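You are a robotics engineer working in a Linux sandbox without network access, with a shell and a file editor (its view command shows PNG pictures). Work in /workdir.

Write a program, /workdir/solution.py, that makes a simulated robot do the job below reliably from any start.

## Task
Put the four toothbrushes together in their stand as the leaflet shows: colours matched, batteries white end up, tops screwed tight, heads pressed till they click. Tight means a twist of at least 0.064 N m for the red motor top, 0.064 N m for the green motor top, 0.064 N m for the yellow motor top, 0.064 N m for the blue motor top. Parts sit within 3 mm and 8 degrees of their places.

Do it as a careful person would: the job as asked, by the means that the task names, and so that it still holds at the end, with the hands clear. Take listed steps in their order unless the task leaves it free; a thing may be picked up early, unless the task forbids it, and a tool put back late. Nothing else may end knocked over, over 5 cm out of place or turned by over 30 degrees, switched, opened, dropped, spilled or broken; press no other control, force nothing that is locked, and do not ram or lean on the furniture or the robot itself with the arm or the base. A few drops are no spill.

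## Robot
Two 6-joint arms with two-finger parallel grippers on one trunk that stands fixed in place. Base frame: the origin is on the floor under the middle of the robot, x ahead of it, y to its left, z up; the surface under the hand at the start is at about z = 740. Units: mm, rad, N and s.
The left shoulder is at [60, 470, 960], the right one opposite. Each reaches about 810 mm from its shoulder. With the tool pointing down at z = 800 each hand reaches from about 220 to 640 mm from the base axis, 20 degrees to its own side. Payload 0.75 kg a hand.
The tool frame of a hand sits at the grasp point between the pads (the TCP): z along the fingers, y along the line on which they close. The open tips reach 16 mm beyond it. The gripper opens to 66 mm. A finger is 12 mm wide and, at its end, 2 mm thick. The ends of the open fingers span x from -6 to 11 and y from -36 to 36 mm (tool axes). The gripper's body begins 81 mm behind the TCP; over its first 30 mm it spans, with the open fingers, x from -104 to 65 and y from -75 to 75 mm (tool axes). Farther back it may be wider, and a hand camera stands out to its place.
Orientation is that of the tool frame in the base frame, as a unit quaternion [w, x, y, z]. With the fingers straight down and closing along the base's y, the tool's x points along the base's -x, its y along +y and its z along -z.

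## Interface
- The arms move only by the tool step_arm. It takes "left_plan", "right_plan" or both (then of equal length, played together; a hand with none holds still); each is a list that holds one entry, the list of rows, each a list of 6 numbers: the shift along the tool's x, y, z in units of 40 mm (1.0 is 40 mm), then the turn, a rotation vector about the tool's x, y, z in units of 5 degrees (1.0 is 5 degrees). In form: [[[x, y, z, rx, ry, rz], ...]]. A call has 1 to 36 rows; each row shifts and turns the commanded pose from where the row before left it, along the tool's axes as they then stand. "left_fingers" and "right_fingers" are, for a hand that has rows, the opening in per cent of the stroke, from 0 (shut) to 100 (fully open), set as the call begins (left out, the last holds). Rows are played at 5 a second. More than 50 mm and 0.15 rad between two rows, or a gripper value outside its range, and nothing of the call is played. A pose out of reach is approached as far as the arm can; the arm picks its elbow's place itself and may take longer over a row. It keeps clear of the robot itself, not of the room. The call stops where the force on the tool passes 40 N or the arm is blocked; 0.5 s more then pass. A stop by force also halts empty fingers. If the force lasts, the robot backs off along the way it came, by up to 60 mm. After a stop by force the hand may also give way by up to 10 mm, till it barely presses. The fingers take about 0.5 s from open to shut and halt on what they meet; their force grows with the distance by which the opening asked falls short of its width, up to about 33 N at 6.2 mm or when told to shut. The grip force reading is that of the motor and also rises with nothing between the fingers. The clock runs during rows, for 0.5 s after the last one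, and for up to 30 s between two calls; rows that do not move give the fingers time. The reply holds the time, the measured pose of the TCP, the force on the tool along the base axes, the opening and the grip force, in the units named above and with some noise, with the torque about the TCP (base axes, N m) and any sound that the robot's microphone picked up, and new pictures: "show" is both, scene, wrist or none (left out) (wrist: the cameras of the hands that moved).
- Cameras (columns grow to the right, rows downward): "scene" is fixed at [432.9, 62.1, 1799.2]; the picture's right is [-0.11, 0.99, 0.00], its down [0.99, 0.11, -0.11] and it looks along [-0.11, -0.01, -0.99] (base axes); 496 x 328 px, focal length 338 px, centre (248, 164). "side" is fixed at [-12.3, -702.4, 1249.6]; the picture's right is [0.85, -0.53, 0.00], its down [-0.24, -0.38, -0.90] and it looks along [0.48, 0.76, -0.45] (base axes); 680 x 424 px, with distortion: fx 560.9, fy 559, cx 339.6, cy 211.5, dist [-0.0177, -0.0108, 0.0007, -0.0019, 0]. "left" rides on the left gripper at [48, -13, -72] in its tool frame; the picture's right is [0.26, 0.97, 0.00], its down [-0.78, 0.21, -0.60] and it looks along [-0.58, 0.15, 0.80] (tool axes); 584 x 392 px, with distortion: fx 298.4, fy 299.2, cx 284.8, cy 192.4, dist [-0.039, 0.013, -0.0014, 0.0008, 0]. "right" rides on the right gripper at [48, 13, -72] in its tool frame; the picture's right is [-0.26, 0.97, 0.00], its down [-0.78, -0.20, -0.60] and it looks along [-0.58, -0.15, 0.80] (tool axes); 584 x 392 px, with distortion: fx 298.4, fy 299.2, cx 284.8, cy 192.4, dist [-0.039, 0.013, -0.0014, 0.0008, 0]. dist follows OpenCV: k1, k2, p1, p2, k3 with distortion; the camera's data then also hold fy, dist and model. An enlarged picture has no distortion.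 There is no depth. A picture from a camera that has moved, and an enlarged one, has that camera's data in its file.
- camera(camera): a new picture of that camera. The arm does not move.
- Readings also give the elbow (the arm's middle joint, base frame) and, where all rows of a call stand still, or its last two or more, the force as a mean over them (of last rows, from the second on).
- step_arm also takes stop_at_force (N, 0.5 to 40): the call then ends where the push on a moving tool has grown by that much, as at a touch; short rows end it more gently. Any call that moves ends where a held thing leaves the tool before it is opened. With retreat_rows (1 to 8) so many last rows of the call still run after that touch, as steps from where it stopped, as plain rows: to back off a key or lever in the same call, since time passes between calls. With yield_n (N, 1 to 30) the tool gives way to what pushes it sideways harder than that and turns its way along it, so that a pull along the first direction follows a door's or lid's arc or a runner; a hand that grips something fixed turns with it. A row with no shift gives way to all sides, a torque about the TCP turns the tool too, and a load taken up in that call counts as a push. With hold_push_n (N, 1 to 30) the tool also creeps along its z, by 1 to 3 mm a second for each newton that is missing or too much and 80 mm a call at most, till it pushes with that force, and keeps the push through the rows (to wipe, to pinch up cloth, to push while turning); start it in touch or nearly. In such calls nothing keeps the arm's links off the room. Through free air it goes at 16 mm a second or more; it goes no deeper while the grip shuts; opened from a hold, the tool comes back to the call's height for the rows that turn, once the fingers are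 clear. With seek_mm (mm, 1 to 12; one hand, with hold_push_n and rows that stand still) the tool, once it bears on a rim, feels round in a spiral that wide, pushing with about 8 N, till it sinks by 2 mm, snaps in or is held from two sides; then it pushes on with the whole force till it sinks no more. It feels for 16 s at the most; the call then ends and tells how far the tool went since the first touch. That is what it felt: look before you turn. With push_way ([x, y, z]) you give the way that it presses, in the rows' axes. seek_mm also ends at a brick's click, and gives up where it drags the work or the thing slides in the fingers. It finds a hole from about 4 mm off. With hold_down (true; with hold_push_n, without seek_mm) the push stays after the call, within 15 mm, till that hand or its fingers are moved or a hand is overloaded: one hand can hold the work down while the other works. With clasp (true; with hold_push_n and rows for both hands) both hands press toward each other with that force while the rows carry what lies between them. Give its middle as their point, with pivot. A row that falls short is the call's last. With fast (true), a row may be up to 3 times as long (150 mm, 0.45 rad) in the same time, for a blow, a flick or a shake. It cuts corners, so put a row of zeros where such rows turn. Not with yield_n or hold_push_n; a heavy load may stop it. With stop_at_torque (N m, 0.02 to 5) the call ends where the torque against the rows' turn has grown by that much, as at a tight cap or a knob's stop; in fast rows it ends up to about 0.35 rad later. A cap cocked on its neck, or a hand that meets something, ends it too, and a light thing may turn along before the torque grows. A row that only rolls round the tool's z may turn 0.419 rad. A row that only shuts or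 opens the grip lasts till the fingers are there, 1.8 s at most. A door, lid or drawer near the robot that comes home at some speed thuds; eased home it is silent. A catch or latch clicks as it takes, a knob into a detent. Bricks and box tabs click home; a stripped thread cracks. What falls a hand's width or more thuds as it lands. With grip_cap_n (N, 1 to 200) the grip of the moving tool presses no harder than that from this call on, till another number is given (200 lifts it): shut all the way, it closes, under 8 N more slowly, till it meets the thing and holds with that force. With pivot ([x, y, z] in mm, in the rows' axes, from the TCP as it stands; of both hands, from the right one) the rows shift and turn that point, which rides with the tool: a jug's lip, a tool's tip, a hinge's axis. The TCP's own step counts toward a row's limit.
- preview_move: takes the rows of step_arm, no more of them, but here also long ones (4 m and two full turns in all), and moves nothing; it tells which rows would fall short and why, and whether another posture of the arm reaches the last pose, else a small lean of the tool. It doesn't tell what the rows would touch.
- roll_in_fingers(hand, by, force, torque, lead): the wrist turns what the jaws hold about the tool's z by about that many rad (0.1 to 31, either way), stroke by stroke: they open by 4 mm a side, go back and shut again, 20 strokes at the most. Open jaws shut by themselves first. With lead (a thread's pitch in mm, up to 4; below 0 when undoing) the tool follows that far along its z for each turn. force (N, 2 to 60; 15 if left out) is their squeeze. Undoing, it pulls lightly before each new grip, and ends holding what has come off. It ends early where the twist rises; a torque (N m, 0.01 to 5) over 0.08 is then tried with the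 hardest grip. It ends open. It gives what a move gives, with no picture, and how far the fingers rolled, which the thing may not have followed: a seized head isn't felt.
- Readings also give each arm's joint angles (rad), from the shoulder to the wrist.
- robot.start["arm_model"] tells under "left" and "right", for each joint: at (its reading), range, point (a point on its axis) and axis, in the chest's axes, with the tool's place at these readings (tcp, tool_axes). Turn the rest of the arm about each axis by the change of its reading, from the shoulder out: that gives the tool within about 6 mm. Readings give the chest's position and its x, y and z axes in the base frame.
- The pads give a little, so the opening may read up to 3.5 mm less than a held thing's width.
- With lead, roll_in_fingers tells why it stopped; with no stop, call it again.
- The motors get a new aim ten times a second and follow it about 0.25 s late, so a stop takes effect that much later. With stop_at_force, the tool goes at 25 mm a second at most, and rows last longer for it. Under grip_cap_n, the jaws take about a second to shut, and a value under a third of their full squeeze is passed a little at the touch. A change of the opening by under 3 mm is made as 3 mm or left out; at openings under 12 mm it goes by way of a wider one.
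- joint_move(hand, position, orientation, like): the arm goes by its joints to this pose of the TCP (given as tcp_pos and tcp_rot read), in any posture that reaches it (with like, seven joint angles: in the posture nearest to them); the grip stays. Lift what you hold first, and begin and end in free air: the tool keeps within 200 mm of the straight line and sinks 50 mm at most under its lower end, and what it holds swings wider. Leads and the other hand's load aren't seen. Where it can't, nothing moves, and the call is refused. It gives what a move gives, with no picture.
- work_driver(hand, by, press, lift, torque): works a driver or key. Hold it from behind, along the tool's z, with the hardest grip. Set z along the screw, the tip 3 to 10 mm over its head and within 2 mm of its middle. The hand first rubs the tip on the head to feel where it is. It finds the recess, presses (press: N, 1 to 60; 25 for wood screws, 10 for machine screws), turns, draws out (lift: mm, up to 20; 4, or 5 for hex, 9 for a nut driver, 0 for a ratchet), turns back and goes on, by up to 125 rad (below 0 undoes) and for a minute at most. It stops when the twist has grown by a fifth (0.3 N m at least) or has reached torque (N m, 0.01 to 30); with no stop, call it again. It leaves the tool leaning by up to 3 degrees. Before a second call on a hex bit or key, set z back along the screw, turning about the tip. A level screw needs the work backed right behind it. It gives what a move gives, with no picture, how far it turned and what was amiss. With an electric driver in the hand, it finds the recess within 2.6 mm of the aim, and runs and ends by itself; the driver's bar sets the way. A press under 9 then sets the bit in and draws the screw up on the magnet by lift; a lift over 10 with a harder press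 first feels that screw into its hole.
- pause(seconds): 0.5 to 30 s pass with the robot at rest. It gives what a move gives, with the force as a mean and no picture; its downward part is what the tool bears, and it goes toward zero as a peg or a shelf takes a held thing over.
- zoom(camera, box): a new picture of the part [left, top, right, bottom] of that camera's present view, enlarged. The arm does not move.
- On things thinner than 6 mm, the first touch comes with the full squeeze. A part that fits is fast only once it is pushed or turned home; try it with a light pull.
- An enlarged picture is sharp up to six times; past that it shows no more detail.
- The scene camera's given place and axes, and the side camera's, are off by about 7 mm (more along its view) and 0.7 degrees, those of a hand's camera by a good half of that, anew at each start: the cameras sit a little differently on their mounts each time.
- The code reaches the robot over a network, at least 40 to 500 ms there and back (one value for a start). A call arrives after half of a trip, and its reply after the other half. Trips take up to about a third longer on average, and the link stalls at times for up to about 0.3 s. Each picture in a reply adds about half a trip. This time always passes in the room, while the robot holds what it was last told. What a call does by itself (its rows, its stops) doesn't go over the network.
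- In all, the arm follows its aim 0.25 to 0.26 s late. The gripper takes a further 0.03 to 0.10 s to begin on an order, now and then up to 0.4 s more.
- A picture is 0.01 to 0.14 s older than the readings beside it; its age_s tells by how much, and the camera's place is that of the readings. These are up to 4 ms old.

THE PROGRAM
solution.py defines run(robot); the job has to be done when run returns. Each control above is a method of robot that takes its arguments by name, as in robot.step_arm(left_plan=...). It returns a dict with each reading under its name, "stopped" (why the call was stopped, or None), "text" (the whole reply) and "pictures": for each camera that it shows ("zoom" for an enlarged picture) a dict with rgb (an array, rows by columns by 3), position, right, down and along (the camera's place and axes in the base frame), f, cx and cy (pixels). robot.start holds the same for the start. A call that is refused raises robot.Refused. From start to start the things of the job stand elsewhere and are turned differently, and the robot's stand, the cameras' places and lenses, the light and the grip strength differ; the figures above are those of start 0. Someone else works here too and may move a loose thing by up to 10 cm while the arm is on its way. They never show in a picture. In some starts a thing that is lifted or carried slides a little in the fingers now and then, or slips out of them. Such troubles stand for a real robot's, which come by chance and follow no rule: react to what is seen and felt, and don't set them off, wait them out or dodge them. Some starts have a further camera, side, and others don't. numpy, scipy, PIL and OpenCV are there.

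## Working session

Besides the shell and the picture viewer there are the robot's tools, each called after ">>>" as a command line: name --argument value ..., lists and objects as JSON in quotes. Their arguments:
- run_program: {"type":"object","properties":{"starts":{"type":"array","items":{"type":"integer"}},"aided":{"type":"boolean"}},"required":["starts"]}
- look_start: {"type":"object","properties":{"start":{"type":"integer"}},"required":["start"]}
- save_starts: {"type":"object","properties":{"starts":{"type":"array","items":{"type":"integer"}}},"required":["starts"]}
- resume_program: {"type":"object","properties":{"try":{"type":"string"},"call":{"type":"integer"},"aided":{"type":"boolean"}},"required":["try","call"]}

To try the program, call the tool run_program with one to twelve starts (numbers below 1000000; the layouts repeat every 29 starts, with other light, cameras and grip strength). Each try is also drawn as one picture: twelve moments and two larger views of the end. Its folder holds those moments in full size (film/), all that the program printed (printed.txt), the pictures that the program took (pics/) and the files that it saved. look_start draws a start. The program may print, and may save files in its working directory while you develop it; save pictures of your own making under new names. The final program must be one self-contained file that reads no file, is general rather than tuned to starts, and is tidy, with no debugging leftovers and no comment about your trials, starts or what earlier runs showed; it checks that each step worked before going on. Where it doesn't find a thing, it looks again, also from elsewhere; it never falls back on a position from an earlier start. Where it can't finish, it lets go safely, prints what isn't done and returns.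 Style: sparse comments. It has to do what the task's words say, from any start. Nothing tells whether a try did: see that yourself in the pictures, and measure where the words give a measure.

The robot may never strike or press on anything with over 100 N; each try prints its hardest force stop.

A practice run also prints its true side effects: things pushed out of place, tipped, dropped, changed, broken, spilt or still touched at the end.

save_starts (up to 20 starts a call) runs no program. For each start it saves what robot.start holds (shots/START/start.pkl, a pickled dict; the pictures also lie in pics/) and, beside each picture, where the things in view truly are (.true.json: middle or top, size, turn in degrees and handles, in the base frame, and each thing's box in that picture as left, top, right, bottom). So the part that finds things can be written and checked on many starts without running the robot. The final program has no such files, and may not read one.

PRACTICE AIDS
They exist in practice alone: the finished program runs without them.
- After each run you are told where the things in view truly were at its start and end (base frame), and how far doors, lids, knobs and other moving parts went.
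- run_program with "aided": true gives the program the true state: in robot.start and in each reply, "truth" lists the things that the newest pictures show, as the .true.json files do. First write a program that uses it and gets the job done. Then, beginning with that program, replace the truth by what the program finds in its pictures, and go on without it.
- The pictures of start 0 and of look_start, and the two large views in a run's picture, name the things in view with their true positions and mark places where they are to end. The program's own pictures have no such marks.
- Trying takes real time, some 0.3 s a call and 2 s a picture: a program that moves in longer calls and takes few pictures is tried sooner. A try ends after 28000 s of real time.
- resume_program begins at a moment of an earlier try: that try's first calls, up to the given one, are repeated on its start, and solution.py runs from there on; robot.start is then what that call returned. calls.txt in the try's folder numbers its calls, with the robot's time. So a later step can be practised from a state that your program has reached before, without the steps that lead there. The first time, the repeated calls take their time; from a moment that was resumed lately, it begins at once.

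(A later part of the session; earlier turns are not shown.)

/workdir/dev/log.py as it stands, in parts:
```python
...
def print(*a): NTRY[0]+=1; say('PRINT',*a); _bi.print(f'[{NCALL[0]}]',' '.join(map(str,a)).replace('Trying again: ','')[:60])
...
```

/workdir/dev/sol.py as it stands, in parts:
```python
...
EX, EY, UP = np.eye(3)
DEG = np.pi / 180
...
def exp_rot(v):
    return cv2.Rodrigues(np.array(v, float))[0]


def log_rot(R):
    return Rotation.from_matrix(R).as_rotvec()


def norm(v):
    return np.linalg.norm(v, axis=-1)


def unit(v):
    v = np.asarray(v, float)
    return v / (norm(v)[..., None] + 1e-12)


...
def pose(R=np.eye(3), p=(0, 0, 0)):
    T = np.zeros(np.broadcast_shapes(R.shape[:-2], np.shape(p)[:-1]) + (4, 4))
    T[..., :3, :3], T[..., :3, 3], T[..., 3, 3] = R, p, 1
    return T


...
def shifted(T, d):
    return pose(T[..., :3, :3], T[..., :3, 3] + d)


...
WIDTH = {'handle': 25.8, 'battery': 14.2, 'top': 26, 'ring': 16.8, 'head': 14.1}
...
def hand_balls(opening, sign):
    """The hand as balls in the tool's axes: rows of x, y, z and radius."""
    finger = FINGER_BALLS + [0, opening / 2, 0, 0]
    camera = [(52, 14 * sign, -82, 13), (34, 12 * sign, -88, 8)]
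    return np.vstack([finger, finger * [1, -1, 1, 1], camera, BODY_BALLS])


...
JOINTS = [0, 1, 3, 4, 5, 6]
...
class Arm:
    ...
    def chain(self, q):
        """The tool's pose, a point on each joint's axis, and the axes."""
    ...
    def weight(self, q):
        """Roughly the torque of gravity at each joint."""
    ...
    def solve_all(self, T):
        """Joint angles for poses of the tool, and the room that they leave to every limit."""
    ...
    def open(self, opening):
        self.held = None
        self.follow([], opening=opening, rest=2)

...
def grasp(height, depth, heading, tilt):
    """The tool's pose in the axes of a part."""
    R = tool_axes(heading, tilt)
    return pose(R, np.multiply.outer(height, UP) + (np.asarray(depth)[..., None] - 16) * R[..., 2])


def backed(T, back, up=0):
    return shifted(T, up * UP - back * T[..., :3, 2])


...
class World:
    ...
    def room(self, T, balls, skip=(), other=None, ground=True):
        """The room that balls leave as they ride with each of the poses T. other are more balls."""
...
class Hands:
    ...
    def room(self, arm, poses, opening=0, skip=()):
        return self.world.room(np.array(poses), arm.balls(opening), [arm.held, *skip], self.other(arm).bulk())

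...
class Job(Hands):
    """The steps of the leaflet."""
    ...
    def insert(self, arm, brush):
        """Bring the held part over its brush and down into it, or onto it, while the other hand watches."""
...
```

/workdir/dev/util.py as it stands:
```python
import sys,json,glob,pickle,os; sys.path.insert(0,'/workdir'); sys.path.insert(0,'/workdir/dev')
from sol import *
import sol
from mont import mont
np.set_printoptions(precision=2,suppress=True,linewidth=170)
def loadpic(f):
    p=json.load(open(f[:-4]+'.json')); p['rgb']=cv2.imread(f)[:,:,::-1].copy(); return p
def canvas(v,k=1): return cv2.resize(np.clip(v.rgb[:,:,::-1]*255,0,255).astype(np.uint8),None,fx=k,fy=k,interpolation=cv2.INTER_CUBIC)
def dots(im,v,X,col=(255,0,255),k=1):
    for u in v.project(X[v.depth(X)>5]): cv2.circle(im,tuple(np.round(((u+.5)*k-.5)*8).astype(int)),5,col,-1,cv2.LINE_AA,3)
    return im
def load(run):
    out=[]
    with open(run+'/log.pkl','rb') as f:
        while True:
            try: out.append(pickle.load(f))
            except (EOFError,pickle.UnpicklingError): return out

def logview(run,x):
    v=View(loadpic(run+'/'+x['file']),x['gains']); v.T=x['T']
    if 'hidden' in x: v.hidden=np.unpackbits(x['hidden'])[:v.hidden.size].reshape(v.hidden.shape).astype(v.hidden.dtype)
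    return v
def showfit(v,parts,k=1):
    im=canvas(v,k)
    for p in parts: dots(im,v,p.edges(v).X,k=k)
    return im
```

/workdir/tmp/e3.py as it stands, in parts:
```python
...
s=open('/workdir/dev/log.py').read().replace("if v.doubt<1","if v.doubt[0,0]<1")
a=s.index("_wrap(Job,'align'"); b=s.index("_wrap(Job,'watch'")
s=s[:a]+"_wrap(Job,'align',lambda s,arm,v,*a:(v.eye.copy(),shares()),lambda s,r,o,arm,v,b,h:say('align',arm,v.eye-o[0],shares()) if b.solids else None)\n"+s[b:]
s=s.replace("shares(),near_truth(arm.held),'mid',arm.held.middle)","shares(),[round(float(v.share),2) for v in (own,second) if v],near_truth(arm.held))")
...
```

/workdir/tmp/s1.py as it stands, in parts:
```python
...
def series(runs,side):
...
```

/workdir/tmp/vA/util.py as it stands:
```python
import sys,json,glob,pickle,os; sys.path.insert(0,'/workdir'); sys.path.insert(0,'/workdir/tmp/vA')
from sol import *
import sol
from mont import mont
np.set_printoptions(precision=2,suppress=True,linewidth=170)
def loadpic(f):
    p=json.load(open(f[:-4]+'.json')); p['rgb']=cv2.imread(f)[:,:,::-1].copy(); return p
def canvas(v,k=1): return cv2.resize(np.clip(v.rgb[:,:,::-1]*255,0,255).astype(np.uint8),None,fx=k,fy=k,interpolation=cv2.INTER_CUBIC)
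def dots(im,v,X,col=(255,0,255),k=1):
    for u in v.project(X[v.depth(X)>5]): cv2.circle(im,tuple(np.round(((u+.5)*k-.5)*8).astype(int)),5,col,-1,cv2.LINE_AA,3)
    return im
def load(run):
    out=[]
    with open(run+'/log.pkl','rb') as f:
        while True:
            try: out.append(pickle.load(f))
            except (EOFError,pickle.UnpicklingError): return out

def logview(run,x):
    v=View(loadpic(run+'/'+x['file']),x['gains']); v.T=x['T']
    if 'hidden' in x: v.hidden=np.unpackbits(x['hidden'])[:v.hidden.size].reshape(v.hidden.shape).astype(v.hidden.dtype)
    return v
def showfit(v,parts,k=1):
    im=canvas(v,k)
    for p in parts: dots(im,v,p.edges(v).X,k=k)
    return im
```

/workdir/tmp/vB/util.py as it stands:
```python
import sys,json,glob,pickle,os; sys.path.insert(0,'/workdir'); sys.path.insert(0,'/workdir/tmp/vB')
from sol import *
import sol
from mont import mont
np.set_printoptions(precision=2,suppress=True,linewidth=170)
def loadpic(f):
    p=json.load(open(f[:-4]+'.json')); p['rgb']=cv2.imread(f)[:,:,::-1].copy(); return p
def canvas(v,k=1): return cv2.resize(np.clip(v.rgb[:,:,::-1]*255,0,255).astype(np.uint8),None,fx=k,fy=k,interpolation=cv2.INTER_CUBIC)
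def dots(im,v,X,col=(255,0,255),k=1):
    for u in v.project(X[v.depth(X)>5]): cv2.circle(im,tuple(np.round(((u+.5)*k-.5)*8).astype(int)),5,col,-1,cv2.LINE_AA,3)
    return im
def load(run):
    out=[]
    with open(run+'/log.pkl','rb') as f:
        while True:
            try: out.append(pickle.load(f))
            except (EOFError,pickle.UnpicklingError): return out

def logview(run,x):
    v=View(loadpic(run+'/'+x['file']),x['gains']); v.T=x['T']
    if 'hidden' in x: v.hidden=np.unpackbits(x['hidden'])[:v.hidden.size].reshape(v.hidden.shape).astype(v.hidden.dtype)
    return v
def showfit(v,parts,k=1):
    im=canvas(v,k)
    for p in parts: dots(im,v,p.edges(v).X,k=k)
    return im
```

View /workdir/tmp/m.png

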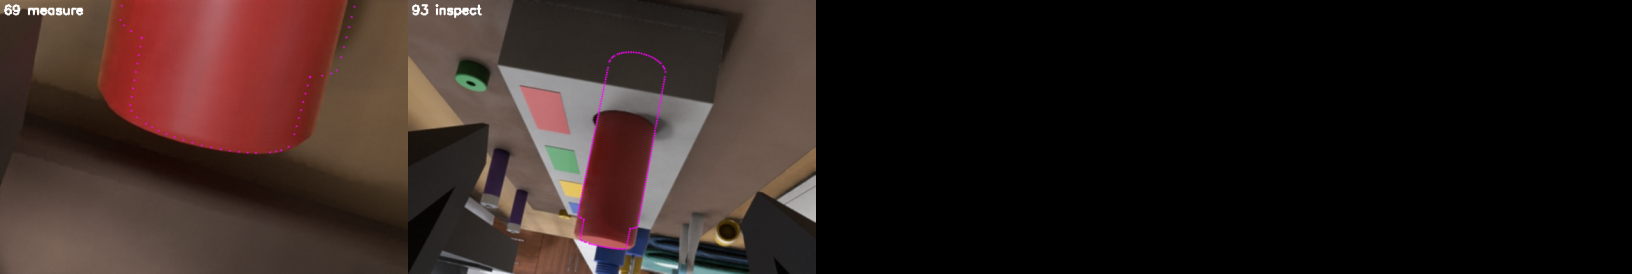

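```bash
cd /workdir && grep -a "===\|hold \|PRINT" runs/033_start119/log.txt | sed -n 9,22p | cut -c1-150; cat tmp/pl.py | head -30; for s in 116 117 118 119 120 121 122 123 124 125 126 127; do echo -n "$s: "; grep -a " hold " runs/033_start$s/log.txt | awk '{printf "%s/%s/%s t%s sw%d c%.0f | ", $4,$5,int($6),$8,$9,$10}'; echo; done
```

```text
[253 622s] === MOUNT battery green brush
[278 676s] === MOUNT battery yellow brush
[300 717s] === MOUNT top blue brush
[332 771s] === run_down blue brush
[383 931s] === tighten blue brush
[383 931s]  hold right 60 63.00 turn 24 45.00 5.38
[423 1010s] === MOUNT top red brush
[451 1064s] === run_down red brush
[482 1136s] === tighten red brush
[482 1136s] PRINT Trying again: the two hands do not fit round the red brush.
[482 1136s] === tighten red brush
[482 1136s] PRINT Trying again: the two hands do not fit round the red brush.
[482 1136s] === tighten red brush
[482 1136s] PRINT Trying again: the two hands do not fit round the red brush.
import sys; sys.path.insert(0,'/workdir/tmp')
from sv import *
class L: pass
def mkarm(side,start=5):
    l=L(); l.readings=pickle.load(open(f'/workdir/shots/{start}/start.pkl','rb')); return Arm(l,side)
arms=[mkarm(s) for s in('left','right')]
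def desc(G): 
    z=G[:3,2]; th=np.arctan2(-G[2,0],-G[2,2]); return f"{th/DEG:.0f}"
def tl(T): return f"{angle(T[:3,2],-UP)/DEG:.0f}"
def mkworld(S):
    T,P,lf,cl=pickle.load(open(f'/workdir/tmp/found{S}.pkl','rb')); w=World(Stand(T)); w.leaflet,w.cloths=lf,cl; w.parts=[Part(*x) for x in P]
    for p in w.parts: p.T=shifted(p.T,-UP*(w.stand.distance(p.hull()).min()))
    return w
if __name__=='__main__':
  for S in map(int,sys.argv[1:]):
    w=mkworld(S); t0=time.time(); out=[]
    for kind in SEAT:
        for c in('blue','red','yellow','green'):
            b=w.brushes[c]; cand=[p for p in w.parts if p.kind==kind and(p.colour==c or kind in('battery','head'))]
            if cand:
                p=min(cand,key=lambda p:norm(p.middle-b.foot)+ (p.middle[1]*(1 if c in('blue','yellow') else -1))); txt=''
                for k in range(3):
                    try: m=Planner(w,arms,p).plan(pose(w.stand.T[:3,:3],b.foot+RELEASE[kind]*UP))
                    except Trouble as e: txt+='FAIL'; break
                    txt+=f"{m.arm.side[0]}{desc(m.give)}/{tl(p.T@m.take)}={m.cost:.0f}"
                    if m.final: break
                    p.T=m.goal; txt+=f">{'U' if p.T[2,2]>.5 else 'L'}>"
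                if m.cost>8.5 or k or 'FAIL' in txt: out.append(f"{kind[0] if kind!='head' else 'D'}{c[0]}:{txt}")
                w.parts.remove(p)
            b.add(kind)
116: left/70/61 t-12 sw45 c5 | 
117: right/70/61 t42 sw45 c6 | left/80/59 t18 sw45 c6 | right/80/59 t36 sw45 c5 | right/75/60 t30 sw45 c5 | 
118: right/60/63 t30 sw45 c6 | right/60/63 t-24 sw45 c5 | right/70/61 t-12 sw45 c5 | right/70/49 t0 sw45 c6 | 
119: right/60/63 t24 sw45 c5 | 
120: right/60/63 t30 sw45 c6 | left/60/63 t48 sw45 c8 | right/70/61 t-12 sw45 c5 | left/70/61 t-30 sw25 c8 | 
121: right/60/63 t30 sw45 c6 | right/60/63 t-24 sw45 c5 | right/70/61 t-12 sw45 c5 | right/70/49 t-12 sw45 c6 | 
122: right/70/61 t42 sw45 c6 | left/70/61 t48 sw45 c6 | right/85/58 t-18 sw45 c5 | left/80/59 t-24 sw25 c7 | 
123: right/60/63 t24 sw45 c5 | left/60/63 t54 sw15 c13 | left/60/63 t54 sw15 c14 | right/70/61 t-12 sw45 c4 | right/65/62 t-18 sw45 c5 | 
124: right/70/61 t42 sw45 c5 | right/70/61 t-30 sw45 c5 | right/85/58 t12 sw45 c5 | right/85/58 t12 sw45 c5 | left/80/59 t-24 sw25 c8 | left/80/59 t-18 sw45 c7 | 
125: right/70/61 t42 sw45 c6 | left/70/61 t48 sw45 c6 | right/80/59 t18 sw45 c6 | left/75/60 t30 sw25 c7 | left/75/60 t30 sw25 c7 | 
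126: 
127: right/60/63 t30 sw45 c6 | right/60/63 t-24 sw45 c5 | right/70/61 t-12 sw45 c5 | right/70/49 t24 sw25 c7 | 
```

```bash
cd /workdir && cat > tmp/a.py <<'E'
import sys; sys.path.insert(0,'/workdir/dev')
from util import *
job=Job.__new__(Job); job.__dict__.update(pickle.load(open('/workdir/runs/033_start119/state_482.pkl','rb')))
w=job.world; b=w.brushes['red']; arm=job.arms[1]; print(b.foot, arm.base, arm.shoulder, w.stand.T[:3,3], log_rot(w.stand.T[:3,:3])/DEG)
H=np.arange(0,100,2.5); TL=np.arange(30,100,2.5)
for name,hs,op in (('hold',(46,52,58,62),WIDTH['handle']+8),('turn',(95,103,108),WIDTH['top']+10)):
  for h in hs:
    for depth in (9,6,3):
        G=grasp(h,depth,H*DEG,TL[:,None]*DEG); T=pose(p=b.foot)@G
        q,sl=arm.solve_all(T); room=np.min([w.room(backed(T.reshape(-1,4,4),k),hand_balls(op,1),[b]) for k in (0,25,55)],0).reshape(sl.shape)
        ok=room>1; s=np.where(ok,sl,-1); i,j=np.unravel_index(s.argmax(),s.shape)
        print(name,h,depth,'best slack',s.max().round(3),'tilt',TL[i],'head',H[j],'n>.08',(s>.08).sum(),'widest>.04',(s>.04).sum(1).max()*2.5,'>.08',(s>.08).sum(1).max()*2.5,'tilt',TL[(s>.04).sum(1).argmax()])
E
export OMP_NUM_THREADS=1 OPENBLAS_NUM_THREADS=1; python3 tmp/a.py
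```

```text
[441.72 193.17 758.  ] [ 8.16 -3.24 -0.51] [  60. -470.  960.] [432.82 100.25   0.  ] [ 0.    0.   -0.55]
hold 46 9 best slack -0.223 tilt 57.5 head 27.5 n>.08 0 widest>.04 0.0 >.08 0.0 tilt 30.0
hold 46 6 best slack -0.221 tilt 57.5 head 27.5 n>.08 0 widest>.04 0.0 >.08 0.0 tilt 30.0
hold 46 3 best slack -0.196 tilt 47.5 head 85.0 n>.08 0 widest>.04 0.0 >.08 0.0 tilt 30.0
hold 52 9 best slack -0.218 tilt 57.5 head 27.5 n>.08 0 widest>.04 0.0 >.08 0.0 tilt 30.0
hold 52 6 best slack -0.176 tilt 50.0 head 85.0 n>.08 0 widest>.04 0.0 >.08 0.0 tilt 30.0
hold 52 3 best slack -0.148 tilt 72.5 head 32.5 n>.08 0 widest>.04 0.0 >.08 0.0 tilt 30.0
hold 58 9 best slack -0.169 tilt 50.0 head 82.5 n>.08 0 widest>.04 0.0 >.08 0.0 tilt 30.0
hold 58 6 best slack -0.166 tilt 50.0 head 85.0 n>.08 0 widest>.04 0.0 >.08 0.0 tilt 30.0
hold 58 3 best slack -0.128 tilt 70.0 head 32.5 n>.08 0 widest>.04 0.0 >.08 0.0 tilt 30.0
hold 62 9 best slack -0.163 tilt 50.0 head 82.5 n>.08 0 widest>.04 0.0 >.08 0.0 tilt 30.0
hold 62 6 best slack -0.146 tilt 70.0 head 32.5 n>.08 0 widest>.04 0.0 >.08 0.0 tilt 30.0
hold 62 3 best slack -0.116 tilt 70.0 head 32.5 n>.08 0 widest>.04 0.0 >.08 0.0 tilt 30.0
turn 95 9 best slack 0.078 tilt 57.5 head 65.0 n>.08 0 widest>.04 25.0 >.08 0.0 tilt 57.5
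turn 95 6 best slack 0.089 tilt 57.5 head 52.5 n>.08 11 widest>.04 32.5 >.08 7.5 tilt 57.5
turn 95 3 best slack 0.102 tilt 55.0 head 60.0 n>.08 27 widest>.04 35.0 >.08 17.5 tilt 57.5
turn 103 9 best slack 0.09 tilt 57.5 head 55.0 n>.08 14 widest>.04 30.0 >.08 12.5 tilt 57.5
turn 103 6 best slack 0.098 tilt 57.5 head 52.5 n>.08 31 widest>.04 35.0 >.08 15.0 tilt 57.5
turn 103 3 best slack 0.111 tilt 55.0 head 62.5 n>.08 49 widest>.04 37.5 >.08 22.5 tilt 57.5
turn 108 9 best slack 0.096 tilt 57.5 head 55.0 n>.08 29 widest>.04 30.0 >.08 20.0 tilt 57.5
turn 108 6 best slack 0.105 tilt 57.5 head 70.0 n>.08 51 widest>.04 35.0 >.08 20.0 tilt 57.5
turn 108 3 best slack 0.118 tilt 55.0 head 57.5 n>.08 70 widest>.04 40.0 >.08 25.0 tilt 57.5
```

```bash
cd /workdir && ./lv 033_start123 420 452 | cut -c1-170; cat > tmp/a.py <<'E'
import sys; sys.path.insert(0,'/workdir/dev')
from util import *
L=load('/workdir/runs/033_start123'); calls={x['n']:x for x in L if x['kind']=='call'}
np.set_printoptions(precision=3)
for n in range(432,449):
    c=calls[n]
    if 'right_plan' in c['kw']:
        P=np.array(c['kw']['right_plan'][0]); r=c['r']; print(n,len(P),(P[:,:3].sum(0)*40).round(1),(P[:,3:].sum(0)*5).round(1),c['kw'].get('right_fingers',''),r['right_tcp_pos'],np.array(r['right_joint angles']),r['right_wrist_force'])
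E
python3 tmp/a.py
```

```text
[420 1040s]  settle [-0.4 -0.2  1.6] n 3 bend 1.56
[421 1041s]  closed 24.40 30.00
[422 1045s]  bear 3  moved [ 1.6 -1.3 -1.3] F [-1.7, 0.9, 8.5] Tq [0.35, 0.37, 0.08]
[426 1053s]  settle [-0.7 -0.7  2.5] n 2 bend 1.56
[427 1054s]  closed 24.60 30.00
[428 1058s]  bear 3  moved [ 0.5 -1.2 -1.5] F [-5.0, 5.2, 6.6] Tq [0.05, -0.04, 0.1]
[430 1061s] === tighten red brush
[430 1061s]  hold left 60 63.00 turn 54 15.00 13.41
[431 1067s]  view 479_left innov [-1.4  0.1 -0.3] nudge [-1.1  0.1 -0.3]
[431 1067s]  align left [-0.1  0.  -0.2] [0.75]
[432 1069s]  settle [ 0.8 -0.8  0.5] n 1 bend 1.94
[434 1072s]  settle [ 0.7 -0.1 -0.1] n 2 bend 1.93
[435 1073s]  closed 24.90 30.40
[436 1073s]  top z 6.29 [0.53] TRUE [384.0, 202.0, 868.0] t0 y-61.0
[437 1080s]  view 485_right unlocated
[437 1080s]  align right [-0.8  0.1  0. ] [0.87]
[439 1083s]  settle [ 0.5 -2.1  4. ] n 2 bend 0.70
[440 1085s]  settle [-0.7  0.7  3.2] n 1 bend 0.40
[441 1086s]  closed 25.30 14.70
[448 1095s]   !! settle the right hand does not get to its place
[448 1095s]  !! tighten the right hand does not get to its place
[448 1095s] PRINT Trying again: the right hand does not get to its place.
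[448 1095s] let_go
[451 1100s] === tighten red brush
[451 1100s]  hold left 60 63.00 turn 54 15.00 13.51
437 27 [-261.2  293.9  567.6] [-51.2 -22.1 -67.4] 54.54545454545455 [385.4, 140.6, 890.1] [ 0.956  0.869  0.     1.042  0.916  0.574 -1.154] [-5.3, -6.9, 3.7]
438 3 [-4.6 -1.3 18.4] [0.2 0.  0.1]  [388.0, 157.1, 882.7] [ 0.972  0.941  0.     0.927  0.845  0.581 -1.059] [-9.2, -12.6, 2.0]
439 2 [-6.1  0.6  1.1] [-0.2 -0.9 -0.5]  [388.1, 162.1, 887.4] [ 0.974  0.953  0.     0.895  0.848  0.588 -1.056] [-9.5, -11.1, 1.6]
440 5 [ 1.3 -1.6 35. ] [ 0.1  0.4 -0.1]  [391.8, 189.8, 865.4] [ 0.997  1.138  0.     0.6    0.712  0.653 -0.895] [-11.1, -15.2, 1.8]
441 3 [0. 0. 0.] [0. 0. 0.] 0.0 [391.3, 190.6, 865.3] [ 0.997  1.141  0.     0.593  0.724  0.656 -0.906] [5.3, 5.2, 2.8]
442 4 [-34.6  -0.9 -21. ] [13.2 -2.5  8. ]  [390.9, 191.3, 862.9] [ 1.068  1.056  0.     0.761  0.344  0.428 -0.4  ] [13.3, 19.7, -7.3]
443 2 [0. 0. 0.] [0. 0. 0.] 54.54545454545455 [390.8, 193.6, 876.0] [ 1.072  1.038  0.     0.763  0.347  0.421 -0.4  ] [9.9, 17.4, -4.1]
444 3 [33.2  0.3 17.9] [-13.1   2.2  -8.6]  [386.7, 193.6, 869.0] [ 1.007  1.134  0.     0.599  0.709  0.649 -0.888] [-10.3, -14.2, 2.3]
445 2 [ 4.3 -2.6 -0.5] [-0.2  0.3  0.3]  [388.9, 191.4, 866.7] [ 0.998  1.138  0.     0.597  0.728  0.66  -0.906] [-9.0, -13.1, 2.2]
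446 2 [ 0.6 -3.3 -0.3] [0.8 0.1 0.2]  [393.7, 190.0, 864.9] [ 0.995  1.143  0.     0.59   0.712  0.654 -0.894] [-1.0, -2.6, 2.0]
447 2 [-9.1  5.4 -2. ] [-1.  -0.8 -0.8]  [391.9, 192.4, 872.7] [ 0.995  1.147  0.     0.565  0.717  0.674 -0.895] [-9.8, -13.4, 1.5]
448 2 [-31.5  -1.  -20.1] [ 1.3 -2.4 -1. ]  [393.1, 192.7, 878.6] [ 0.995  1.136  0.     0.569  0.714  0.668 -0.901] [13.8, 16.8, -3.8]
```

```bash
cd /workdir && cat > tmp/a.py <<'E'
import sys; sys.path.insert(0,'/workdir/dev')
from util import *
run='/workdir/runs/033_start123'
L=load(run); calls={x['n']:x for x in L if x['kind']=='call'}
job=Job.__new__(Job); job.__dict__.update(pickle.load(open(run+'/state_430.pkl','rb'))); a=job.arms[1]
np.set_printoptions(precision=1); C=a.chain(a.command)[0]; print(a.wider*1e3)
for n in list(range(431,500)):
    c=calls[n]
    if 'right_plan' in c['kw']:
        for row in c['kw']['right_plan'][0]: C=C@pose(exp_rot(np.array(row[3:])*5*DEG),np.array(row[:3])*40)
        q=a.solve_all(shifted(C,a.base))[0]; r=np.array(c['r']['right_joint angles'])[JOINTS]
        if r[1]>1: print(n,(q*1e3)[:3],(r*1e3)[:3],((r-q)*1e3),a.weight(r)[1:3],c['kw'].get('right_fingers',''))
E
python3 tmp/a.py
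```

```text
[-1.5  5.   0.   6.   0.1  6. ]
440 [ 999.1 1141.4  582.2] [ 997. 1138.  600.] [-2.1 -3.4 17.8  0.3 -0.4 -2.8] [11.   4.4] 
441 [ 999.1 1141.4  582.2] [ 997. 1141.  593.] [ -2.1  -0.4  10.8  12.3   2.6 -13.8] [11.   4.4] 0.0
442 [1069.3  988.7  773.5] [1068. 1056.  761.] [ -1.3  67.3 -12.5  -8.8  20.9   5.9] [10.9  4.4] 
443 [1069.3  988.7  773.5] [1072. 1038.  763.] [  2.7  49.3 -10.5  -5.8  13.9   5.9] [10.8  4.4] 54.54545454545455
444 [ 997.2 1138.6  583.8] [1007. 1134.  599.] [  9.8  -4.6  15.2 -19.2  -4.   21.3] [11.   4.4] 
445 [ 990.8 1138.8  591.4] [ 998. 1138.  597.] [ 7.2 -0.8  5.6 -7.6  2.7 11.3] [11.   4.4] 
446 [ 989.8 1138.9  591.3] [ 995. 1143.  590.] [ 5.2  4.1 -1.3 -7.4  5.4  7. ] [11.   4.4] 
447 [ 994.3 1138.5  570.3] [ 995. 1147.  565.] [  0.7   8.5  -5.3 -14.8   7.   19. ] [11.   4.4] 
448 [ 996.1 1068.2  608.5] [ 995. 1136.  569.] [ -1.1  67.8 -39.5 -20.2  22.9  18.2] [11.   4.4] 
462 [ 997.9 1135.9  597.3] [ 997. 1136.  602.] [ -0.9   0.1   4.7 -11.8   7.9  12.7] [11.   4.4] 
463 [ 997.9 1135.9  597.3] [ 997. 1140.  593.] [ -0.9   4.1  -4.3 -12.8  12.9  12.7] [11.   4.4] 0.0
464 [1068.8  978.9  790.5] [1065. 1044.  782.] [ -3.8  65.1  -8.5   6.7  19.8 -11.6] [10.8  4.4] 
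465 [1068.8  978.9  790.5] [1065. 1026.  784.] [ -3.8  47.1  -6.5  16.7  14.8 -17.6] [10.8  4.4] 54.54545454545455
466 [ 993.7 1135.6  594.8] [ 998. 1143.  586.] [  4.3   7.4  -8.8 -14.5   7.2  13.7] [11.   4.4] 
467 [ 990.3 1135.2  582.9] [ 995. 1147.  571.] [  4.7  11.8 -11.9 -12.2  13.5  11.9] [11.   4.4] 
468 [ 990.3 1135.2  582.9] [ 993. 1152.  559.] [  2.7  16.8 -23.9  -9.2  16.5  13.9] [11.   4.4] 0.0
469 [1064.   990.1  759.7] [1063. 1052.  754.] [ -1.   61.9  -5.7  10.9  17.1 -14.9] [10.9  4.4] 
470 [1064.   990.1  759.7] [1065. 1045.  754.] [  1.   54.9  -5.7 -17.1  17.1  16.1] [10.8  4.4] 54.54545454545455
471 [ 991.  1130.1  605.2] [ 995. 1122.  627.] [ 4.  -8.1 21.8 -4.8 -2.9  2.9] [11.   4.4] 
472 [ 991.  1138.3  585. ] [ 995. 1138.  595.] [ 4.  -0.3 10.  -4.2  4.3  2.4] [11.   4.4] 
473 [ 991.  1138.3  585. ] [ 993. 1147.  576.] [ 2.   8.7 -9.  -6.2 13.3  7.4] [11.   4.4] 0.0
474 [1064.2  988.3  768.7] [1065. 1056.  756.] [  0.8  67.7 -12.7  -1.7  16.6  -1.3] [10.9  4.4] 
475 [1064.2  988.3  768.7] [1066. 1040.  759.] [ 1.8 51.7 -9.7 -1.7 13.6 -1.3] [10.8  4.4] 54.54545454545455
476 [ 991.  1137.   586.4] [ 997. 1129.  613.] [ 6.  -8.  26.6  6.7 -4.2 -6.8] [11.   4.4] 
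477 [ 991.  1140.4  575.5] [ 995. 1138.  593.] [ 4.  -2.4 17.5  4.3 -1.3 -3.4] [11.   4.4] 
478 [ 991.  1140.4  575.5] [ 995. 1147.  574.] [ 4.   6.6 -1.5 -6.7 12.7  7.6] [11.   4.4] 0.0
479 [1065.   989.1  762.2] [1065. 1047.  764.] [  0.   57.9   1.8   6.3  14.1 -10.7] [10.8  4.4] 
480 [1065.   989.1  762.2] [1065. 1037.  764.] [  0.   47.9   1.8 -11.7  14.1   8.3] [10.8  4.4] 54.54545454545455
481 [ 990.9 1139.   578. ] [ 993. 1129.  613.] [  2.1 -10.   35.    6.8  -8.9 -11.6] [11.   4.4] 
482 [ 996.  1143.1  568.9] [ 995. 1133.  600.] [ -1.  -10.1  31.1   6.4  -9.1  -9.5] [11.   4.4] 
483 [ 996.  1143.1  568.9] [ 995. 1145.  574.] [-1.   1.9  5.1 -5.6  7.9 -1.5] [11.   4.4] 0.0
484 [1066.7  991.3  756. ] [1065. 1052.  754.] [ -1.7  60.7  -2.   15.7  14.8 -21. ] [10.9  4.4] 
485 [1066.7  991.3  756. ] [1065. 1040.  756.] [-1.7 48.7 -0.  -0.3 12.8 -3. ] [10.8  4.4] 54.54545454545455
486 [ 992.6 1144.5  567.3] [ 998. 1141.  579.] [  5.4  -3.5  11.7 -15.7   1.8  15.6] [11.   4.4] 
487 [ 989.9 1144.6  582.4] [ 997. 1145.  586.] [ 7.1  0.4  3.6 -5.7  3.9  2.2] [11.   4.4] 
488 [ 989.1 1144.5  565. ] [ 995. 1147.  569.] [ 5.9  2.5  4.  -3.8  9.9  1.4] [11.   4.4] 
489 [ 995.  1070.7  602.8] [ 995. 1126.  592.] [ -0.   55.3 -10.8  -4.4  11.3   5.2] [11.   4.4] 
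490 [ 996.8 1070.9  623. ] [ 998. 1122.  616.] [  1.2  51.1  -7.  -15.4   7.5  11.4] [11.   4.4] 
491 [ 996.8 1070.9  623. ] [ 998. 1121.  616.] [  1.2  50.1  -7.  -20.4   7.5  19.4] [11.   4.4] 0.0
492 [1067.9  972.1  808. ] [1065. 1030.  799.] [ -2.9  57.9  -9.    8.   15.  -16.2] [10.8  4.4] 
493 [1067.9  972.1  808. ] [1066. 1025.  799.] [-1.9 52.9 -9.   1.  15.  -5.2] [10.8  4.4] 54.54545454545455
```

```bash
cd /workdir && cat > tmp/a.py <<'E'
import sys; sys.path.insert(0,'/workdir/dev')
from util import *
np.set_printoptions(precision=1)
for run in sorted(glob.glob('/workdir/runs/03[23]*')):
    S=int(run.split('start')[1]); f=sorted(glob.glob(run+'/state_*.pkl'),key=lambda f:int(f.split('_')[-1][:-4]))[-1]
    job=Job.__new__(Job); job.__dict__.update(pickle.load(open(f,'rb'))); st=job.world.stand
    T={}
    for g in glob.glob(f'/workdir/shots/{S%29}/pics/*.true.json'):
        d=json.load(open(g))
        for t in (d if isinstance(d,list) else d.get('things',d.get('truth'))): T[t['name']]=t
    nom=np.array(T['white brush head']['centre'][:2])-[88,235]
    print(S,S%29,nom,[ (st.T[:2,3]-a.fix[:2]-nom) for a in job.arms],round(log_rot(st.T[:3,:3])[2]/DEG,1),[a.fix[3:6]/DEG for a in job.arms][1])
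E
python3 tmp/a.py | sed 's/array//g'
```

```text
0 0 [425.   8.] [([-0.2,  0.5]), ([0.2, 2.8])] 0.0 [-1.4 -0.3 -0.3]
10 10 [375.   8.] [([-7.8,  1.6]), ([-10.3,   2.6])] 0.5 [-0.2  0.1  0.2]
112 25 [475.   8.] [([7.5, 4.6]), ([-0.4,  4.8])] 0.4 [-0.3 -0.1  0.4]
30 1 [475.   8.] [([-0.5, -3.8]), ([-1.3, -2.4])] -0.3 [-0.3  0.4 -0.1]
36 7 [375. 108.] [([-1.6, -0.1]), ([ 0.9, -0. ])] 0.6 [ 1.2  0.1 -0.7]
4 4 [425.  58.] [([-1.7, -1.9]), ([ 7.3, -0.2])] -0.2 [-0.3  0.4 -0.7]
42 13 [425.  58.] [([ 3.5, -2.7]), ([-5.5, -0.5])] -0.4 [-0.5 -0.1 -0. ]
60 2 [425.  58.] [([-8.5, -3. ]), ([ 3.3, -5.5])] -0.7 [-0.3  0.4 -0.7]
66 8 [475.   8.] [([-10.4,  -4. ]), ([ 7.6, -0.4])] -0.2 [-1.  -0.  -0.2]
74 16 [475.   8.] [([4.6, 6. ]), ([4.3, 2.7])] 0.6 [ 0.7 -0.1 -0.4]
90 3 [425. 108.] [([0.1, 0.7]), ([-10.,   1.])] 0.3 [ 0.6 -0.1  0.2]
96 9 [475.   8.] [([-0. , -2.5]), ([ 3.3, -1.8])] -0.3 [-0.1 -0.  -0.9]
116 0 [425.   8.] [([-6.1, -5. ]), ([ 8., -2.])] -0.7 [-2.3 -0.1 -0.5]
117 1 [475.   8.] [([ 2.4, -0.7]), ([-4.8, -0.1])] -0.0 [ 0.1  0.3 -0.1]
118 2 [425.  58.] [([-4.5,  0. ]), ([-0.3, -3.2])] -0.2 [ 0.1  0.4 -0.1]
119 3 [425. 108.] [([-5.2, -4.2]), ([-0.3, -4.5])] -0.5 [-0.3  0.1  0.1]
120 4 [425.  58.] [([-3.4, -2.1]), ([11. , -2.6])] -0.3 [-0.6  0.3 -0.7]
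121 5 [425.  58.] [([-6.9, -3.4]), ([ 3.8, -3.6])] -0.7 [-1.1 -0.7 -0.1]
122 6 [475.   8.] [([-1.9, -1.5]), ([1.1, 1.7])] -0.0 [-1.1 -0.6  0.1]
123 7 [375. 108.] [([-3.7, -3.1]), ([ 8.6, -2.6])] -0.1 [ 0.5  0.7 -0.8]
124 8 [475.   8.] [([-9.6, -4. ]), ([ 8.2, -0.4])] -0.3 [-1.1 -0.2  0.2]
125 9 [475.   8.] [([-4.6, -5.3]), ([ 8.1, -5.4])] -0.8 [-0.7  0.  -0.6]
126 10 [375.   8.] [([-10.6,  -0. ]), ([-9.6,  1.9])] 0.1 [-0.4  0.   0.3]
127 11 [425.  58.] [([ 1. , -0.9]), ([ 2.4, -0.3])] -0.2 [-0.4 -0.3  0.1]
```

```bash
cd /workdir && ./lv 033_start119 128 175 | cut -c1-190; grep -a -h "PRINT" runs/033_*/log.txt | sed -E 's/^\[[^]]*\] *//; s/(red|green|blue|yellow) //; s/Trying again: //' | cut -c1-90 | sort | uniq -c | sort -rn
```

```text
[128 333s]  settle [-0.5 -0.5  1.3] n 2 bend 1.14
[129 335s]  closed 24.80 32.10
[130 336s]  insert
[132 348s]    view 162_left innov [-0.1  0.1 -0. ] nudge [-0.  0.  0.]
[132 348s]   watch left from [-105.  216.   98.]
[133 348s]   view 163_right innov [ 0.1 -0.6  0.2] nudge [ 0.1 -0.5  0.2]
[133 348s]   held True foot [1.4 2.2 1. ] turn [ 1.4 -1.6 -2.2] [0.78] [0.83, 0.64] TRUE [436.0, 80.0, 850.0] t1 y143.0
[133 348s]   draw way [ 0.7 -0.7  0. ] lean 7.00
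[137 351s]   held True foot [ 0.4 -1.7 -0.5] turn [-3.8  0.9 -5.6] [0.9] [0.85, 0.91] TRUE [437.0, 74.0, 832.0] t6 y145.0
[141 356s]   settle [-0.3 -0.7  0.6] n 4 bend 0.67
[143 362s]   bear 2.50  moved [-1.3  5.7  1.2] foot [ 3.2  3.1 27.5] F [-7.1, -7.3, 5.5] Tq [0.1, -0.11, -0.06]
[144 379s]    > ['the right tool went since the first touch: [1.5, 0.7, -1.8]']
[144 379s]   bear 4 3 moved [ 1.6  0.8 -2. ] foot [ 4.1  3.8 25.5] F [-12.2, -13.7, 7.1] Tq [-0.09, -0.11, -0.13]
[149 383s]   held True foot [1.5 4.2 1.8] turn [ 9.4 -0.3  0.8] [0.49, 0.34, 0.55, 0.11, 0.39, 0.23, 0.46, 0.52, 0.17] [0.21, 0.12] TRUE [433.0, 76.0, 833.0] t21 y157.0
[150 386s]   settle [-1.  -0.2  0.2] n 1 bend 0.34
[153 393s]   bear 2.50  moved [-0.   8.8 -2.7] foot [ 4.9  7.7 26.9] F [-3.8, -4.9, 6.1] Tq [0.31, -0.28, -0.08]
[154 398s]    > ['the right tool went since the first touch: [-8.0, 5.6, 0.0]']
[154 398s]   bear 4 3 moved [-6.   6.2 -0.1] foot [-1.4 13.6 26.7] F [2.9, 1.0, 10.8] Tq [-0.26, -0.04, -0.02]
[154 398s]   !! insert the straight way is out of reach
[154 398s]  !! mount the straight way is out of reach
[154 398s] PRINT Trying again: the straight way is out of reach.
[154 398s] let_go
[155 400s]  put_away
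[155 400s]   set_down
[157 410s]    view 190_right unlocated
[157 410s]    held True foot [-4.4 -0.3  1.2] turn [-1.  0.  2.] [0.66] [0.66] TRUE [372.0, -289.0, 827.0] t2 y-131.0
[158 410s]    held True foot [ 2.3  0.6 -0. ] turn [ 0.6 -0.1  1.4] [0.94] [0.94] TRUE [372.0, -289.0, 827.0] t2 y-131.0
[161 415s]    bear 1.50  moved [-0.1 -0.4 -4.7] foot [ -59.8 -307.1  -15.5] F [1.4, 0.8, 2.9] Tq [-0.06, 0.18, 0.05]
[163 417s] === MOUNT handle yellow brush
[163 417s]  plan yellow handle right cost 3.97 take 30 give 30 open 35.80 tip s 49.34 
[164 420s]  view 197_right unlocated
[165 420s]  measure yellow handle True moved [-0.6 -0.6  0. ] tilt 0 nudge [0. 0. 2.] [0.08, 0.78, 0.22, 0.42, 0.77, 0.71, 0.78, 0.62] TRUE [375.0, -293.0, 780.0] t0 y-134.0
[165 420s]  plan yellow handle right cost 4.02 take 30 give 30 open 35.80 tip s 49.34 
[166 424s]  settle [ 0.3 -0.9 -0.8] n 1 bend 1.50
[167 425s]  settle [-0.6  0.1 -1.9] n 1 bend 1.58
[168 427s]  settle [-0.1 -0.1 -0.4] n 1 bend 1.60
[169 428s]  closed 24.40 31.90
[170 430s]  insert
[172 442s]    view 206_left innov [ 0.5 -0.5 -0. ] nudge [ 0.3 -0.4 -0.2]
[172 442s]   watch left from [-111.  230.   56.]
[173 442s]   view 207_right innov [ 0.3 -0.5  0.5] nudge [ 0.2 -0.4  0.4]
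[173 442s]   held True foot [-0.2  1.7  1.3] turn [1.1 0.2 0.4] [0.81] [0.87, 0.63] TRUE [435.0, 78.0, 842.0] t2 y153.0
[173 442s]   draw way [ 0.7 -0.7  0. ] lean 7.00
     35 PRINT the head is not where it was.
     20 PRINT Not done on the brush: head.
     11 PRINT the head is not in its place.
     10 PRINT Stopped: a step failed every time.
      6 PRINT Not done on the brush: top, ring, head.
      6 PRINT Giving up: the head is not where it was.
      5 PRINT the two hands do not fit round the brush.
      5 PRINT the head is not seen in the fingers.
      5 PRINT the battery does not go in.
      4 PRINT there is no way to take the head.
      3 PRINT the straight way is out of reach.
      3 PRINT Not done on the brush: battery, top, ring, head.
      2 PRINT the top is not seen.
      2 PRINT the left hand does not get to its place.
      2 PRINT no head for the brush is to be found.
      2 PRINT Not done on the brush: ring, head.
      1 PRINT the top is not in its place.
      1 PRINT the top had not caught its thread.
      1 PRINT the ring has slid too far in the fingers.
      1 PRINT the right hand does not get to its place.
      1 PRINT the handle is not in its place.
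      1 PRINT the fingers did not close on the part.
      1 PRINT stopped in row 8 (left hand): the held thing left the tool; the commanded pose is no
      1 PRINT stopped in row 4 (right hand): the held thing left the tool; the commanded pose is n
      1 PRINT stopped in row 4 (left hand): the force on the tool passed its limit at 40 N (the re
      1 PRINT stopped in row 3 (right hand): the force on the tool passed its limit at 40 N (the r
      1 PRINT stopped in row 2 (right hand): the arm was blocked (hand on the other arm); the comm
      1 PRINT stopped in row 2 (left hand): the force on the tool passed its limit at 86 N (the re
      1 PRINT stopped in row 1 (left hand): the force on the tool passed its limit at 42 N (the re
      1 PRINT Not done on the brush: ring, head, tightening.
      1 PRINT Giving up: there is no way to take the head.
      1 PRINT Giving up: the two hands do not fit round the brush.
      1 PRINT Giving up: the battery does not go in.
      1 PRINT Giving up: stopped in row 11 (left hand): the force on the tool passed its limit at 
```

```bash
cd /workdir && tail -5 runs/033_start116/printed.txt | cut -c1-300; cat > tmp/a.py <<'E'
import sys; sys.path.insert(0,'/workdir/dev')
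from util import *
np.set_printoptions(precision=1)
for run in sorted(glob.glob('/workdir/runs/033*')):
    L=load(run); H={}
    for x in L:
        if x['kind']=='call':
            for t in x['r'].get('truth') or []:
                if 'handle' in t['name'] and t['centre'][2]==798 and t['tilt']<2: H.setdefault(t['name'][:3],[]).append((x['n'],*t['centre'][:2]))
    print(run[-3:],*[f"{k}:{np.array(v[-1][1:])-v[0][1:]}" for k,v in H.items()])
E
python3 tmp/a.py
```

```text
[462] Not done on the blue brush: ring, head.
[462] Not done on the yellow brush: top, ring, head.
[462] Not done on the green brush: top, ring, head.
[462] Not done on the red brush: top, ring, head.
CRASH RuntimeError('dev limit')
116 blu:[-9. -5.] red:[-16.  -7.] gre:[-13.  -6.] yel:[-13.  -6.]
117 blu:[4. 1.] red:[ 4. -1.] gre:[3. 2.] yel:[4. 1.]
118 blu:[3. 1.] red:[2. 2.] gre:[4. 1.] yel:[3. 1.]
119 blu:[2. 1.] red:[1. 2.] gre:[2. 3.] yel:[1. 0.]
120 blu:[3. 0.] red:[ 1. -2.] gre:[1. 0.] yel:[ 1. -2.]
121 blu:[3. 2.] red:[2. 2.] gre:[2. 1.] yel:[2. 2.]
122 blu:[1. 0.] red:[0. 1.] gre:[0. 1.] yel:[1. 1.]
123 blu:[ 2. -1.] red:[ 2. -2.] gre:[2. 0.] yel:[4. 0.]
124 blu:[4. 1.] red:[4. 2.] gre:[5. 1.] yel:[4. 1.]
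125 blu:[3. 2.] red:[3. 1.] gre:[ 4. -1.] yel:[ 2. -1.]
126 blu:[ 1. -1.] gre:[ 2. -2.] yel:[ 1. -2.]
127 blu:[2. 2.] red:[3. 3.] gre:[3. 0.] yel:[4. 2.]
```

```bash
cd /workdir && cat > tmp/a.py <<'E'
import sys; sys.path.insert(0,'/workdir/dev')
from util import *
import re,collections
np.set_printoptions(precision=1)
tot=collections.defaultdict(list)
for run in sorted(glob.glob('/workdir/runs/'+sys.argv[1]+'*')):
    L=load(run); ref={}; series=[]
    steps=[(int(n),k) for n,k in re.findall(r'\[(\d+) \d+s\] === (?:MOUNT )?(\w+)',open(run+'/log.txt').read())]
    for x in L:
        if x['kind']=='call':
            d=[]
            for t in x['r'].get('truth') or []:
                c=np.array(t['centre'])
                if 'head' in t['name'] and c[2]==784 and t['tilt']<1:
                    k=[r for r in ref if norm(np.array(r)-c[:2])<22]
                    if not k: ref[tuple(c[:2])]=series[-1][1] if series else 0*c[:2]
                    else: d.append(c[:2]-k[0]+ref[k[0]])
            if d: series.append((x['n'],np.mean(d,0)))
    out=[]; prev=np.zeros(2)
    for (n,k),(m,_) in zip(steps,steps[1:]):
        s=[d for i,d in series if m-3<=i<=m+6]
        if s:
            e=s[-1]-prev; prev=s[-1]; tot[k].append(e)
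            if norm(e)>=1.4: out.append(f'{k}{n}{e}')
    print(run[-3:],prev,*out)
for k,v in tot.items(): print(k,len(v),np.mean(v,0).round(2).tolist())
E
python3 tmp/a.py 033
```

```text
116 [-17.  -3.] top321[0. 5.] top329[-18.   -8.5] top441[ 1. -1.]
117 [1. 0.]
118 [1. 1.]
119 [1. 0.]
120 [1. 0.]
121 [1. 1.]
122 [-1.  0.] top370[-2.5  0.5]
123 [1. 0.]
124 [2. 0.]
125 [1. 0.]
126 [1. 0.]
127 [1. 1.]
handle 51 [0.17, 0.01]
battery 51 [0.03, 0.0]
top 47 [-0.45, -0.07]
run_down 39 [0.03, -0.01]
tighten 47 [0.06, 0.05]
ring 39 [0.01, 0.0]
head 56 [-0.01, 0.02]
```

```bash
cd /workdir && cat > tmp/a.py <<'E'
import sys; sys.path.insert(0,'/workdir/dev')
from util import *
import re,collections
for S in sys.argv[1:]:
    run=glob.glob(f'/workdir/runs/03*_start{S}')[-1]; L=load(run)
    steps=[(int(n),k) for n,k in re.findall(r'\[(\d+) \d+s\] === (?:MOUNT )?(\w+)',open(run+'/log.txt').read())]
    H=[(x['n'],t['name'][0],t['centre'],t['tilt']) for x in L if x['kind']=='call' for t in x['r'].get('truth') or [] if 'handle' in t['name'] and t['centre'][2]==798]
    out=[]
    for (n,k),(m,_) in zip(steps,steps[1:]):
        d={c:p for i,c,p,t in H if m-4<=i<=m+4}; out.append(k[:3]+':'+','.join(f'{d[c][0]%100:.0f}' if c in d else '-' for c in 'bygr'))
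    print(S,*out[:32])
E
python3 tmp/a.py 117 124 125 127
```

```text
117 han:83,-,-,- han:83,-,-,82 han:83,-,84,83 han:83,83,84,83 bat:83,83,84,83 bat:83,83,84,83 bat:83,83,83,83 bat:83,84,83,83 top:84,84,83,83 run:83,84,83,84 tig:85,84,83,84 top:85,83,83,84 run:86,85,84,84 tig:86,86,84,85 top:86,86,84,85 run:87,87,87,86 tig:87,87,87,86 top:87,87,87,86 run:87,87,87,87 tig:87,87,87,87 rin:87,87,87,87 rin:87,87,87,86 rin:87,87,87,86 rin:87,87,87,86 hea:87,87,87,86 hea:87,87,87,86 hea:87,87,85,86 hea:87,87,87,86 hea:87,87,87,86 hea:87,87,87,86 hea:87,87,87,86
124 han:84,-,-,- han:84,-,-,83 han:84,-,83,83 han:84,84,83,83 bat:84,84,83,83 bat:84,84,83,83 bat:84,84,83,84 bat:84,84,83,84 bat:84,84,83,84 top:83,83,82,83 run:83,83,82,83 tig:85,84,83,84 top:85,84,83,84 run:85,84,83,85 tig:85,84,83,85 top:85,84,84,85 run:86,85,86,86 tig:86,86,87,87 tig:87,87,87,88 top:87,87,87,88 run:87,86,88,88 tig:87,88,88,88 tig:88,88,88,88 rin:88,88,88,88 rin:88,88,88,88 rin:88,88,88,88 rin:88,88,88,88 rin:88,88,88,88 hea:88,88,88,88 hea:88,88,88,88 hea:88,88,88,88 hea:88,88,88,88
125 han:83,-,-,- han:83,-,-,83 han:83,-,82,83 han:83,84,83,83 bat:84,84,83,83 bat:84,84,83,83 bat:84,84,82,83 bat:84,84,82,83 top:83,84,82,84 run:83,84,82,83 tig:84,84,83,84 top:84,84,83,84 run:84,84,83,84 tig:84,84,83,84 top:84,84,84,84 run:85,85,86,85 tig:85,85,85,85 top:85,84,85,85 run:85,84,86,86 tig:85,85,86,86 tig:86,86,86,86 rin:85,86,86,86 rin:85,86,86,86 rin:85,86,86,86 rin:85,86,86,86 rin:85,86,86,86 hea:86,86,86,86 hea:86,86,86,86 hea:86,86,86,86 hea:86,86,86,86 hea:86,86,86,86
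127 han:34,-,-,- han:34,-,-,33 han:34,-,32,33 han:34,32,32,33 bat:33,32,32,33 bat:33,32,32,34 bat:33,32,33,34 bat:33,33,33,34 top:33,33,34,34 run:33,33,34,34 tig:35,33,34,34 top:35,34,34,33 run:35,34,34,34 tig:35,34,34,34 top:35,34,33,34 run:35,34,35,34 tig:35,34,35,34 top:35,34,35,34 run:36,36,36,35 tig:37,37,36,35 rin:37,37,36,35 rin:37,37,37,36 rin:37,37,36,36 rin:37,36,36,36 hea:36,36,36,36 hea:36,36,36,36 hea:36,36,36,36 hea:36,36,36,36 hea:36,36,36,36
```

```bash
cd /workdir && cat > tmp/a.py <<'E'
import sys; sys.path.insert(0,'/workdir/dev')
from util import *
import re,collections
R=collections.defaultdict(list)
for run in sorted(glob.glob('/workdir/runs/033*')):
    L=load(run); calls={x['n']:x for x in L if x['kind']=='call'}; txt=open(run+'/log.txt').read()
    steps=[(int(n),k) for n,k in re.findall(r'\[(\d+) \d+s\] === (?:MOUNT )?(\w+)',txt)]
    for (n,k),(m,_) in zip(steps,steps[1:]):
        if k not in('run_down','tighten'): continue
        for i in range(n+1,m-2):
            kw=calls[i]['kw']
            for s in('left','right'):
                if kw.get(s+'_fingers')==0 and all(s+'_plan' in calls[j]['kw'] for j in(i-1,i+1,i+2)):
                    P=[np.array(calls[j]['r'][s+'_tcp_pos']) for j in(i-1,i,i+1,i+2)]; F=[np.array(calls[j]['r'][s+'_wrist_force']) for j in(i-1,i,i+1,i+2)]
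                    rad=unit((P[0]-[60,470*(1 if s=='left' else -1),0])*[1,1,0]); B=np.array([rad,np.cross(UP,rad)*(1 if s=='left' else -1),UP])
                    R[k,s].append(np.r_[B@(P[1]-P[0]),B@(P[2]-P[0]),B@(P[3]-P[0])])
for k,v in R.items(): print(k,len(v),'closed/stroked/opened mean',np.mean(v,0).round(1),'sd',np.std(v,0).round(1))
E
python3 tmp/a.py
```

```text
('run_down', 'right') 93 closed/stroked/opened mean [ 0.2  0.2  0.   2.4  1.6 -0.1  2.7  0.8 -2.9] sd [0.5 0.2 0.6 1.9 1.3 1.6 1.8 2.5 3.6]
('tighten', 'right') 47 closed/stroked/opened mean [ 0.5  0.3  0.2  0.2 -0.9  0.7  0.6 -0.8  4.8] sd [0.6 0.8 0.9 2.  1.6 2.2 1.8 1.6 3.2]
('tighten', 'left') 96 closed/stroked/opened mean [ 0.2  0.3  0.   1.2  2.3 -1.6  1.2  3.2 -3.4] sd [0.7 0.7 0.7 1.5 3.9 1.7 1.6 3.6 3.5]
('run_down', 'left') 159 closed/stroked/opened mean [ 0.1 -0.1  0.1  1.2 -0.3 -2.6  1.2  2.1 -6.8] sd [0.5 0.3 0.4 1.6 1.9 3.  2.  4.8 6.1]
```

```bash
cd /workdir && cat > tmp/a.py <<'E'
import sys; sys.path.insert(0,'/workdir/dev')
from util import *
import collections
C=collections.Counter()
for run in sorted(glob.glob('/workdir/runs/033*')):
    for x in load(run):
        if x['kind']=='call':
            for k,v in x['r'].items():
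                if not k.startswith(('left_','right_','chest','time','text','truth','stopped')): C[k,str(v)[:60]]+=1
            for l in x['r']['text'].split('\n'):
                if 'heard' in l: C['L',l[:70]]+=1
print(C.most_common(20))
E
python3 tmp/a.py
```

```text
[(('stops so far', '1'), 780), (('stops so far', '1, the hardest at 42 N'), 553), (("right joints allow a turn about the tool's z of", '[2.967, -2.967]'), 492), (("left joints allow a turn about the tool's z of", '[2.967, -2.967]'), 465), (('taken', ''), 377), (('stops so far', '1, the hardest at 40 N'), 353), (("right joints allow a turn about the tool's z of", '[2.443, -3.491]'), 238), (("left joints allow a turn about the tool's z of", '[5.585, -0.349]'), 228), (("left joints allow a turn about the tool's z of", '[2.967, -3.142]'), 218), (("left joints allow a turn about the tool's z of", '[4.189, -1.745]'), 198), (("left joints allow a turn about the tool's z of", '[3.84, -2.094]'), 193), (("right joints allow a turn about the tool's z of", '[5.585, -0.349]'), 187), (("left joints allow a turn about the tool's z of", '[0.349, -5.585]'), 176), (("left joints allow a turn about the tool's z of", '[2.094, -3.84]'), 175), (("right joints allow a turn about the tool's z of", '[3.142, -2.793]'), 164), (("right joints allow a turn about the tool's z of", '[0.349, -5.585]'), 162), (("right joints allow a turn about the tool's z of", '[3.142, -2.967]'), 162), (("left joints allow a turn about the tool's z of", '[5.76, -0.175]'), 161), (("left joints allow a turn about the tool's z of", '[3.665, -2.269]'), 158), (("right joints allow a turn about the tool's z of", '[3.491, -2.443]'), 157)]
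```

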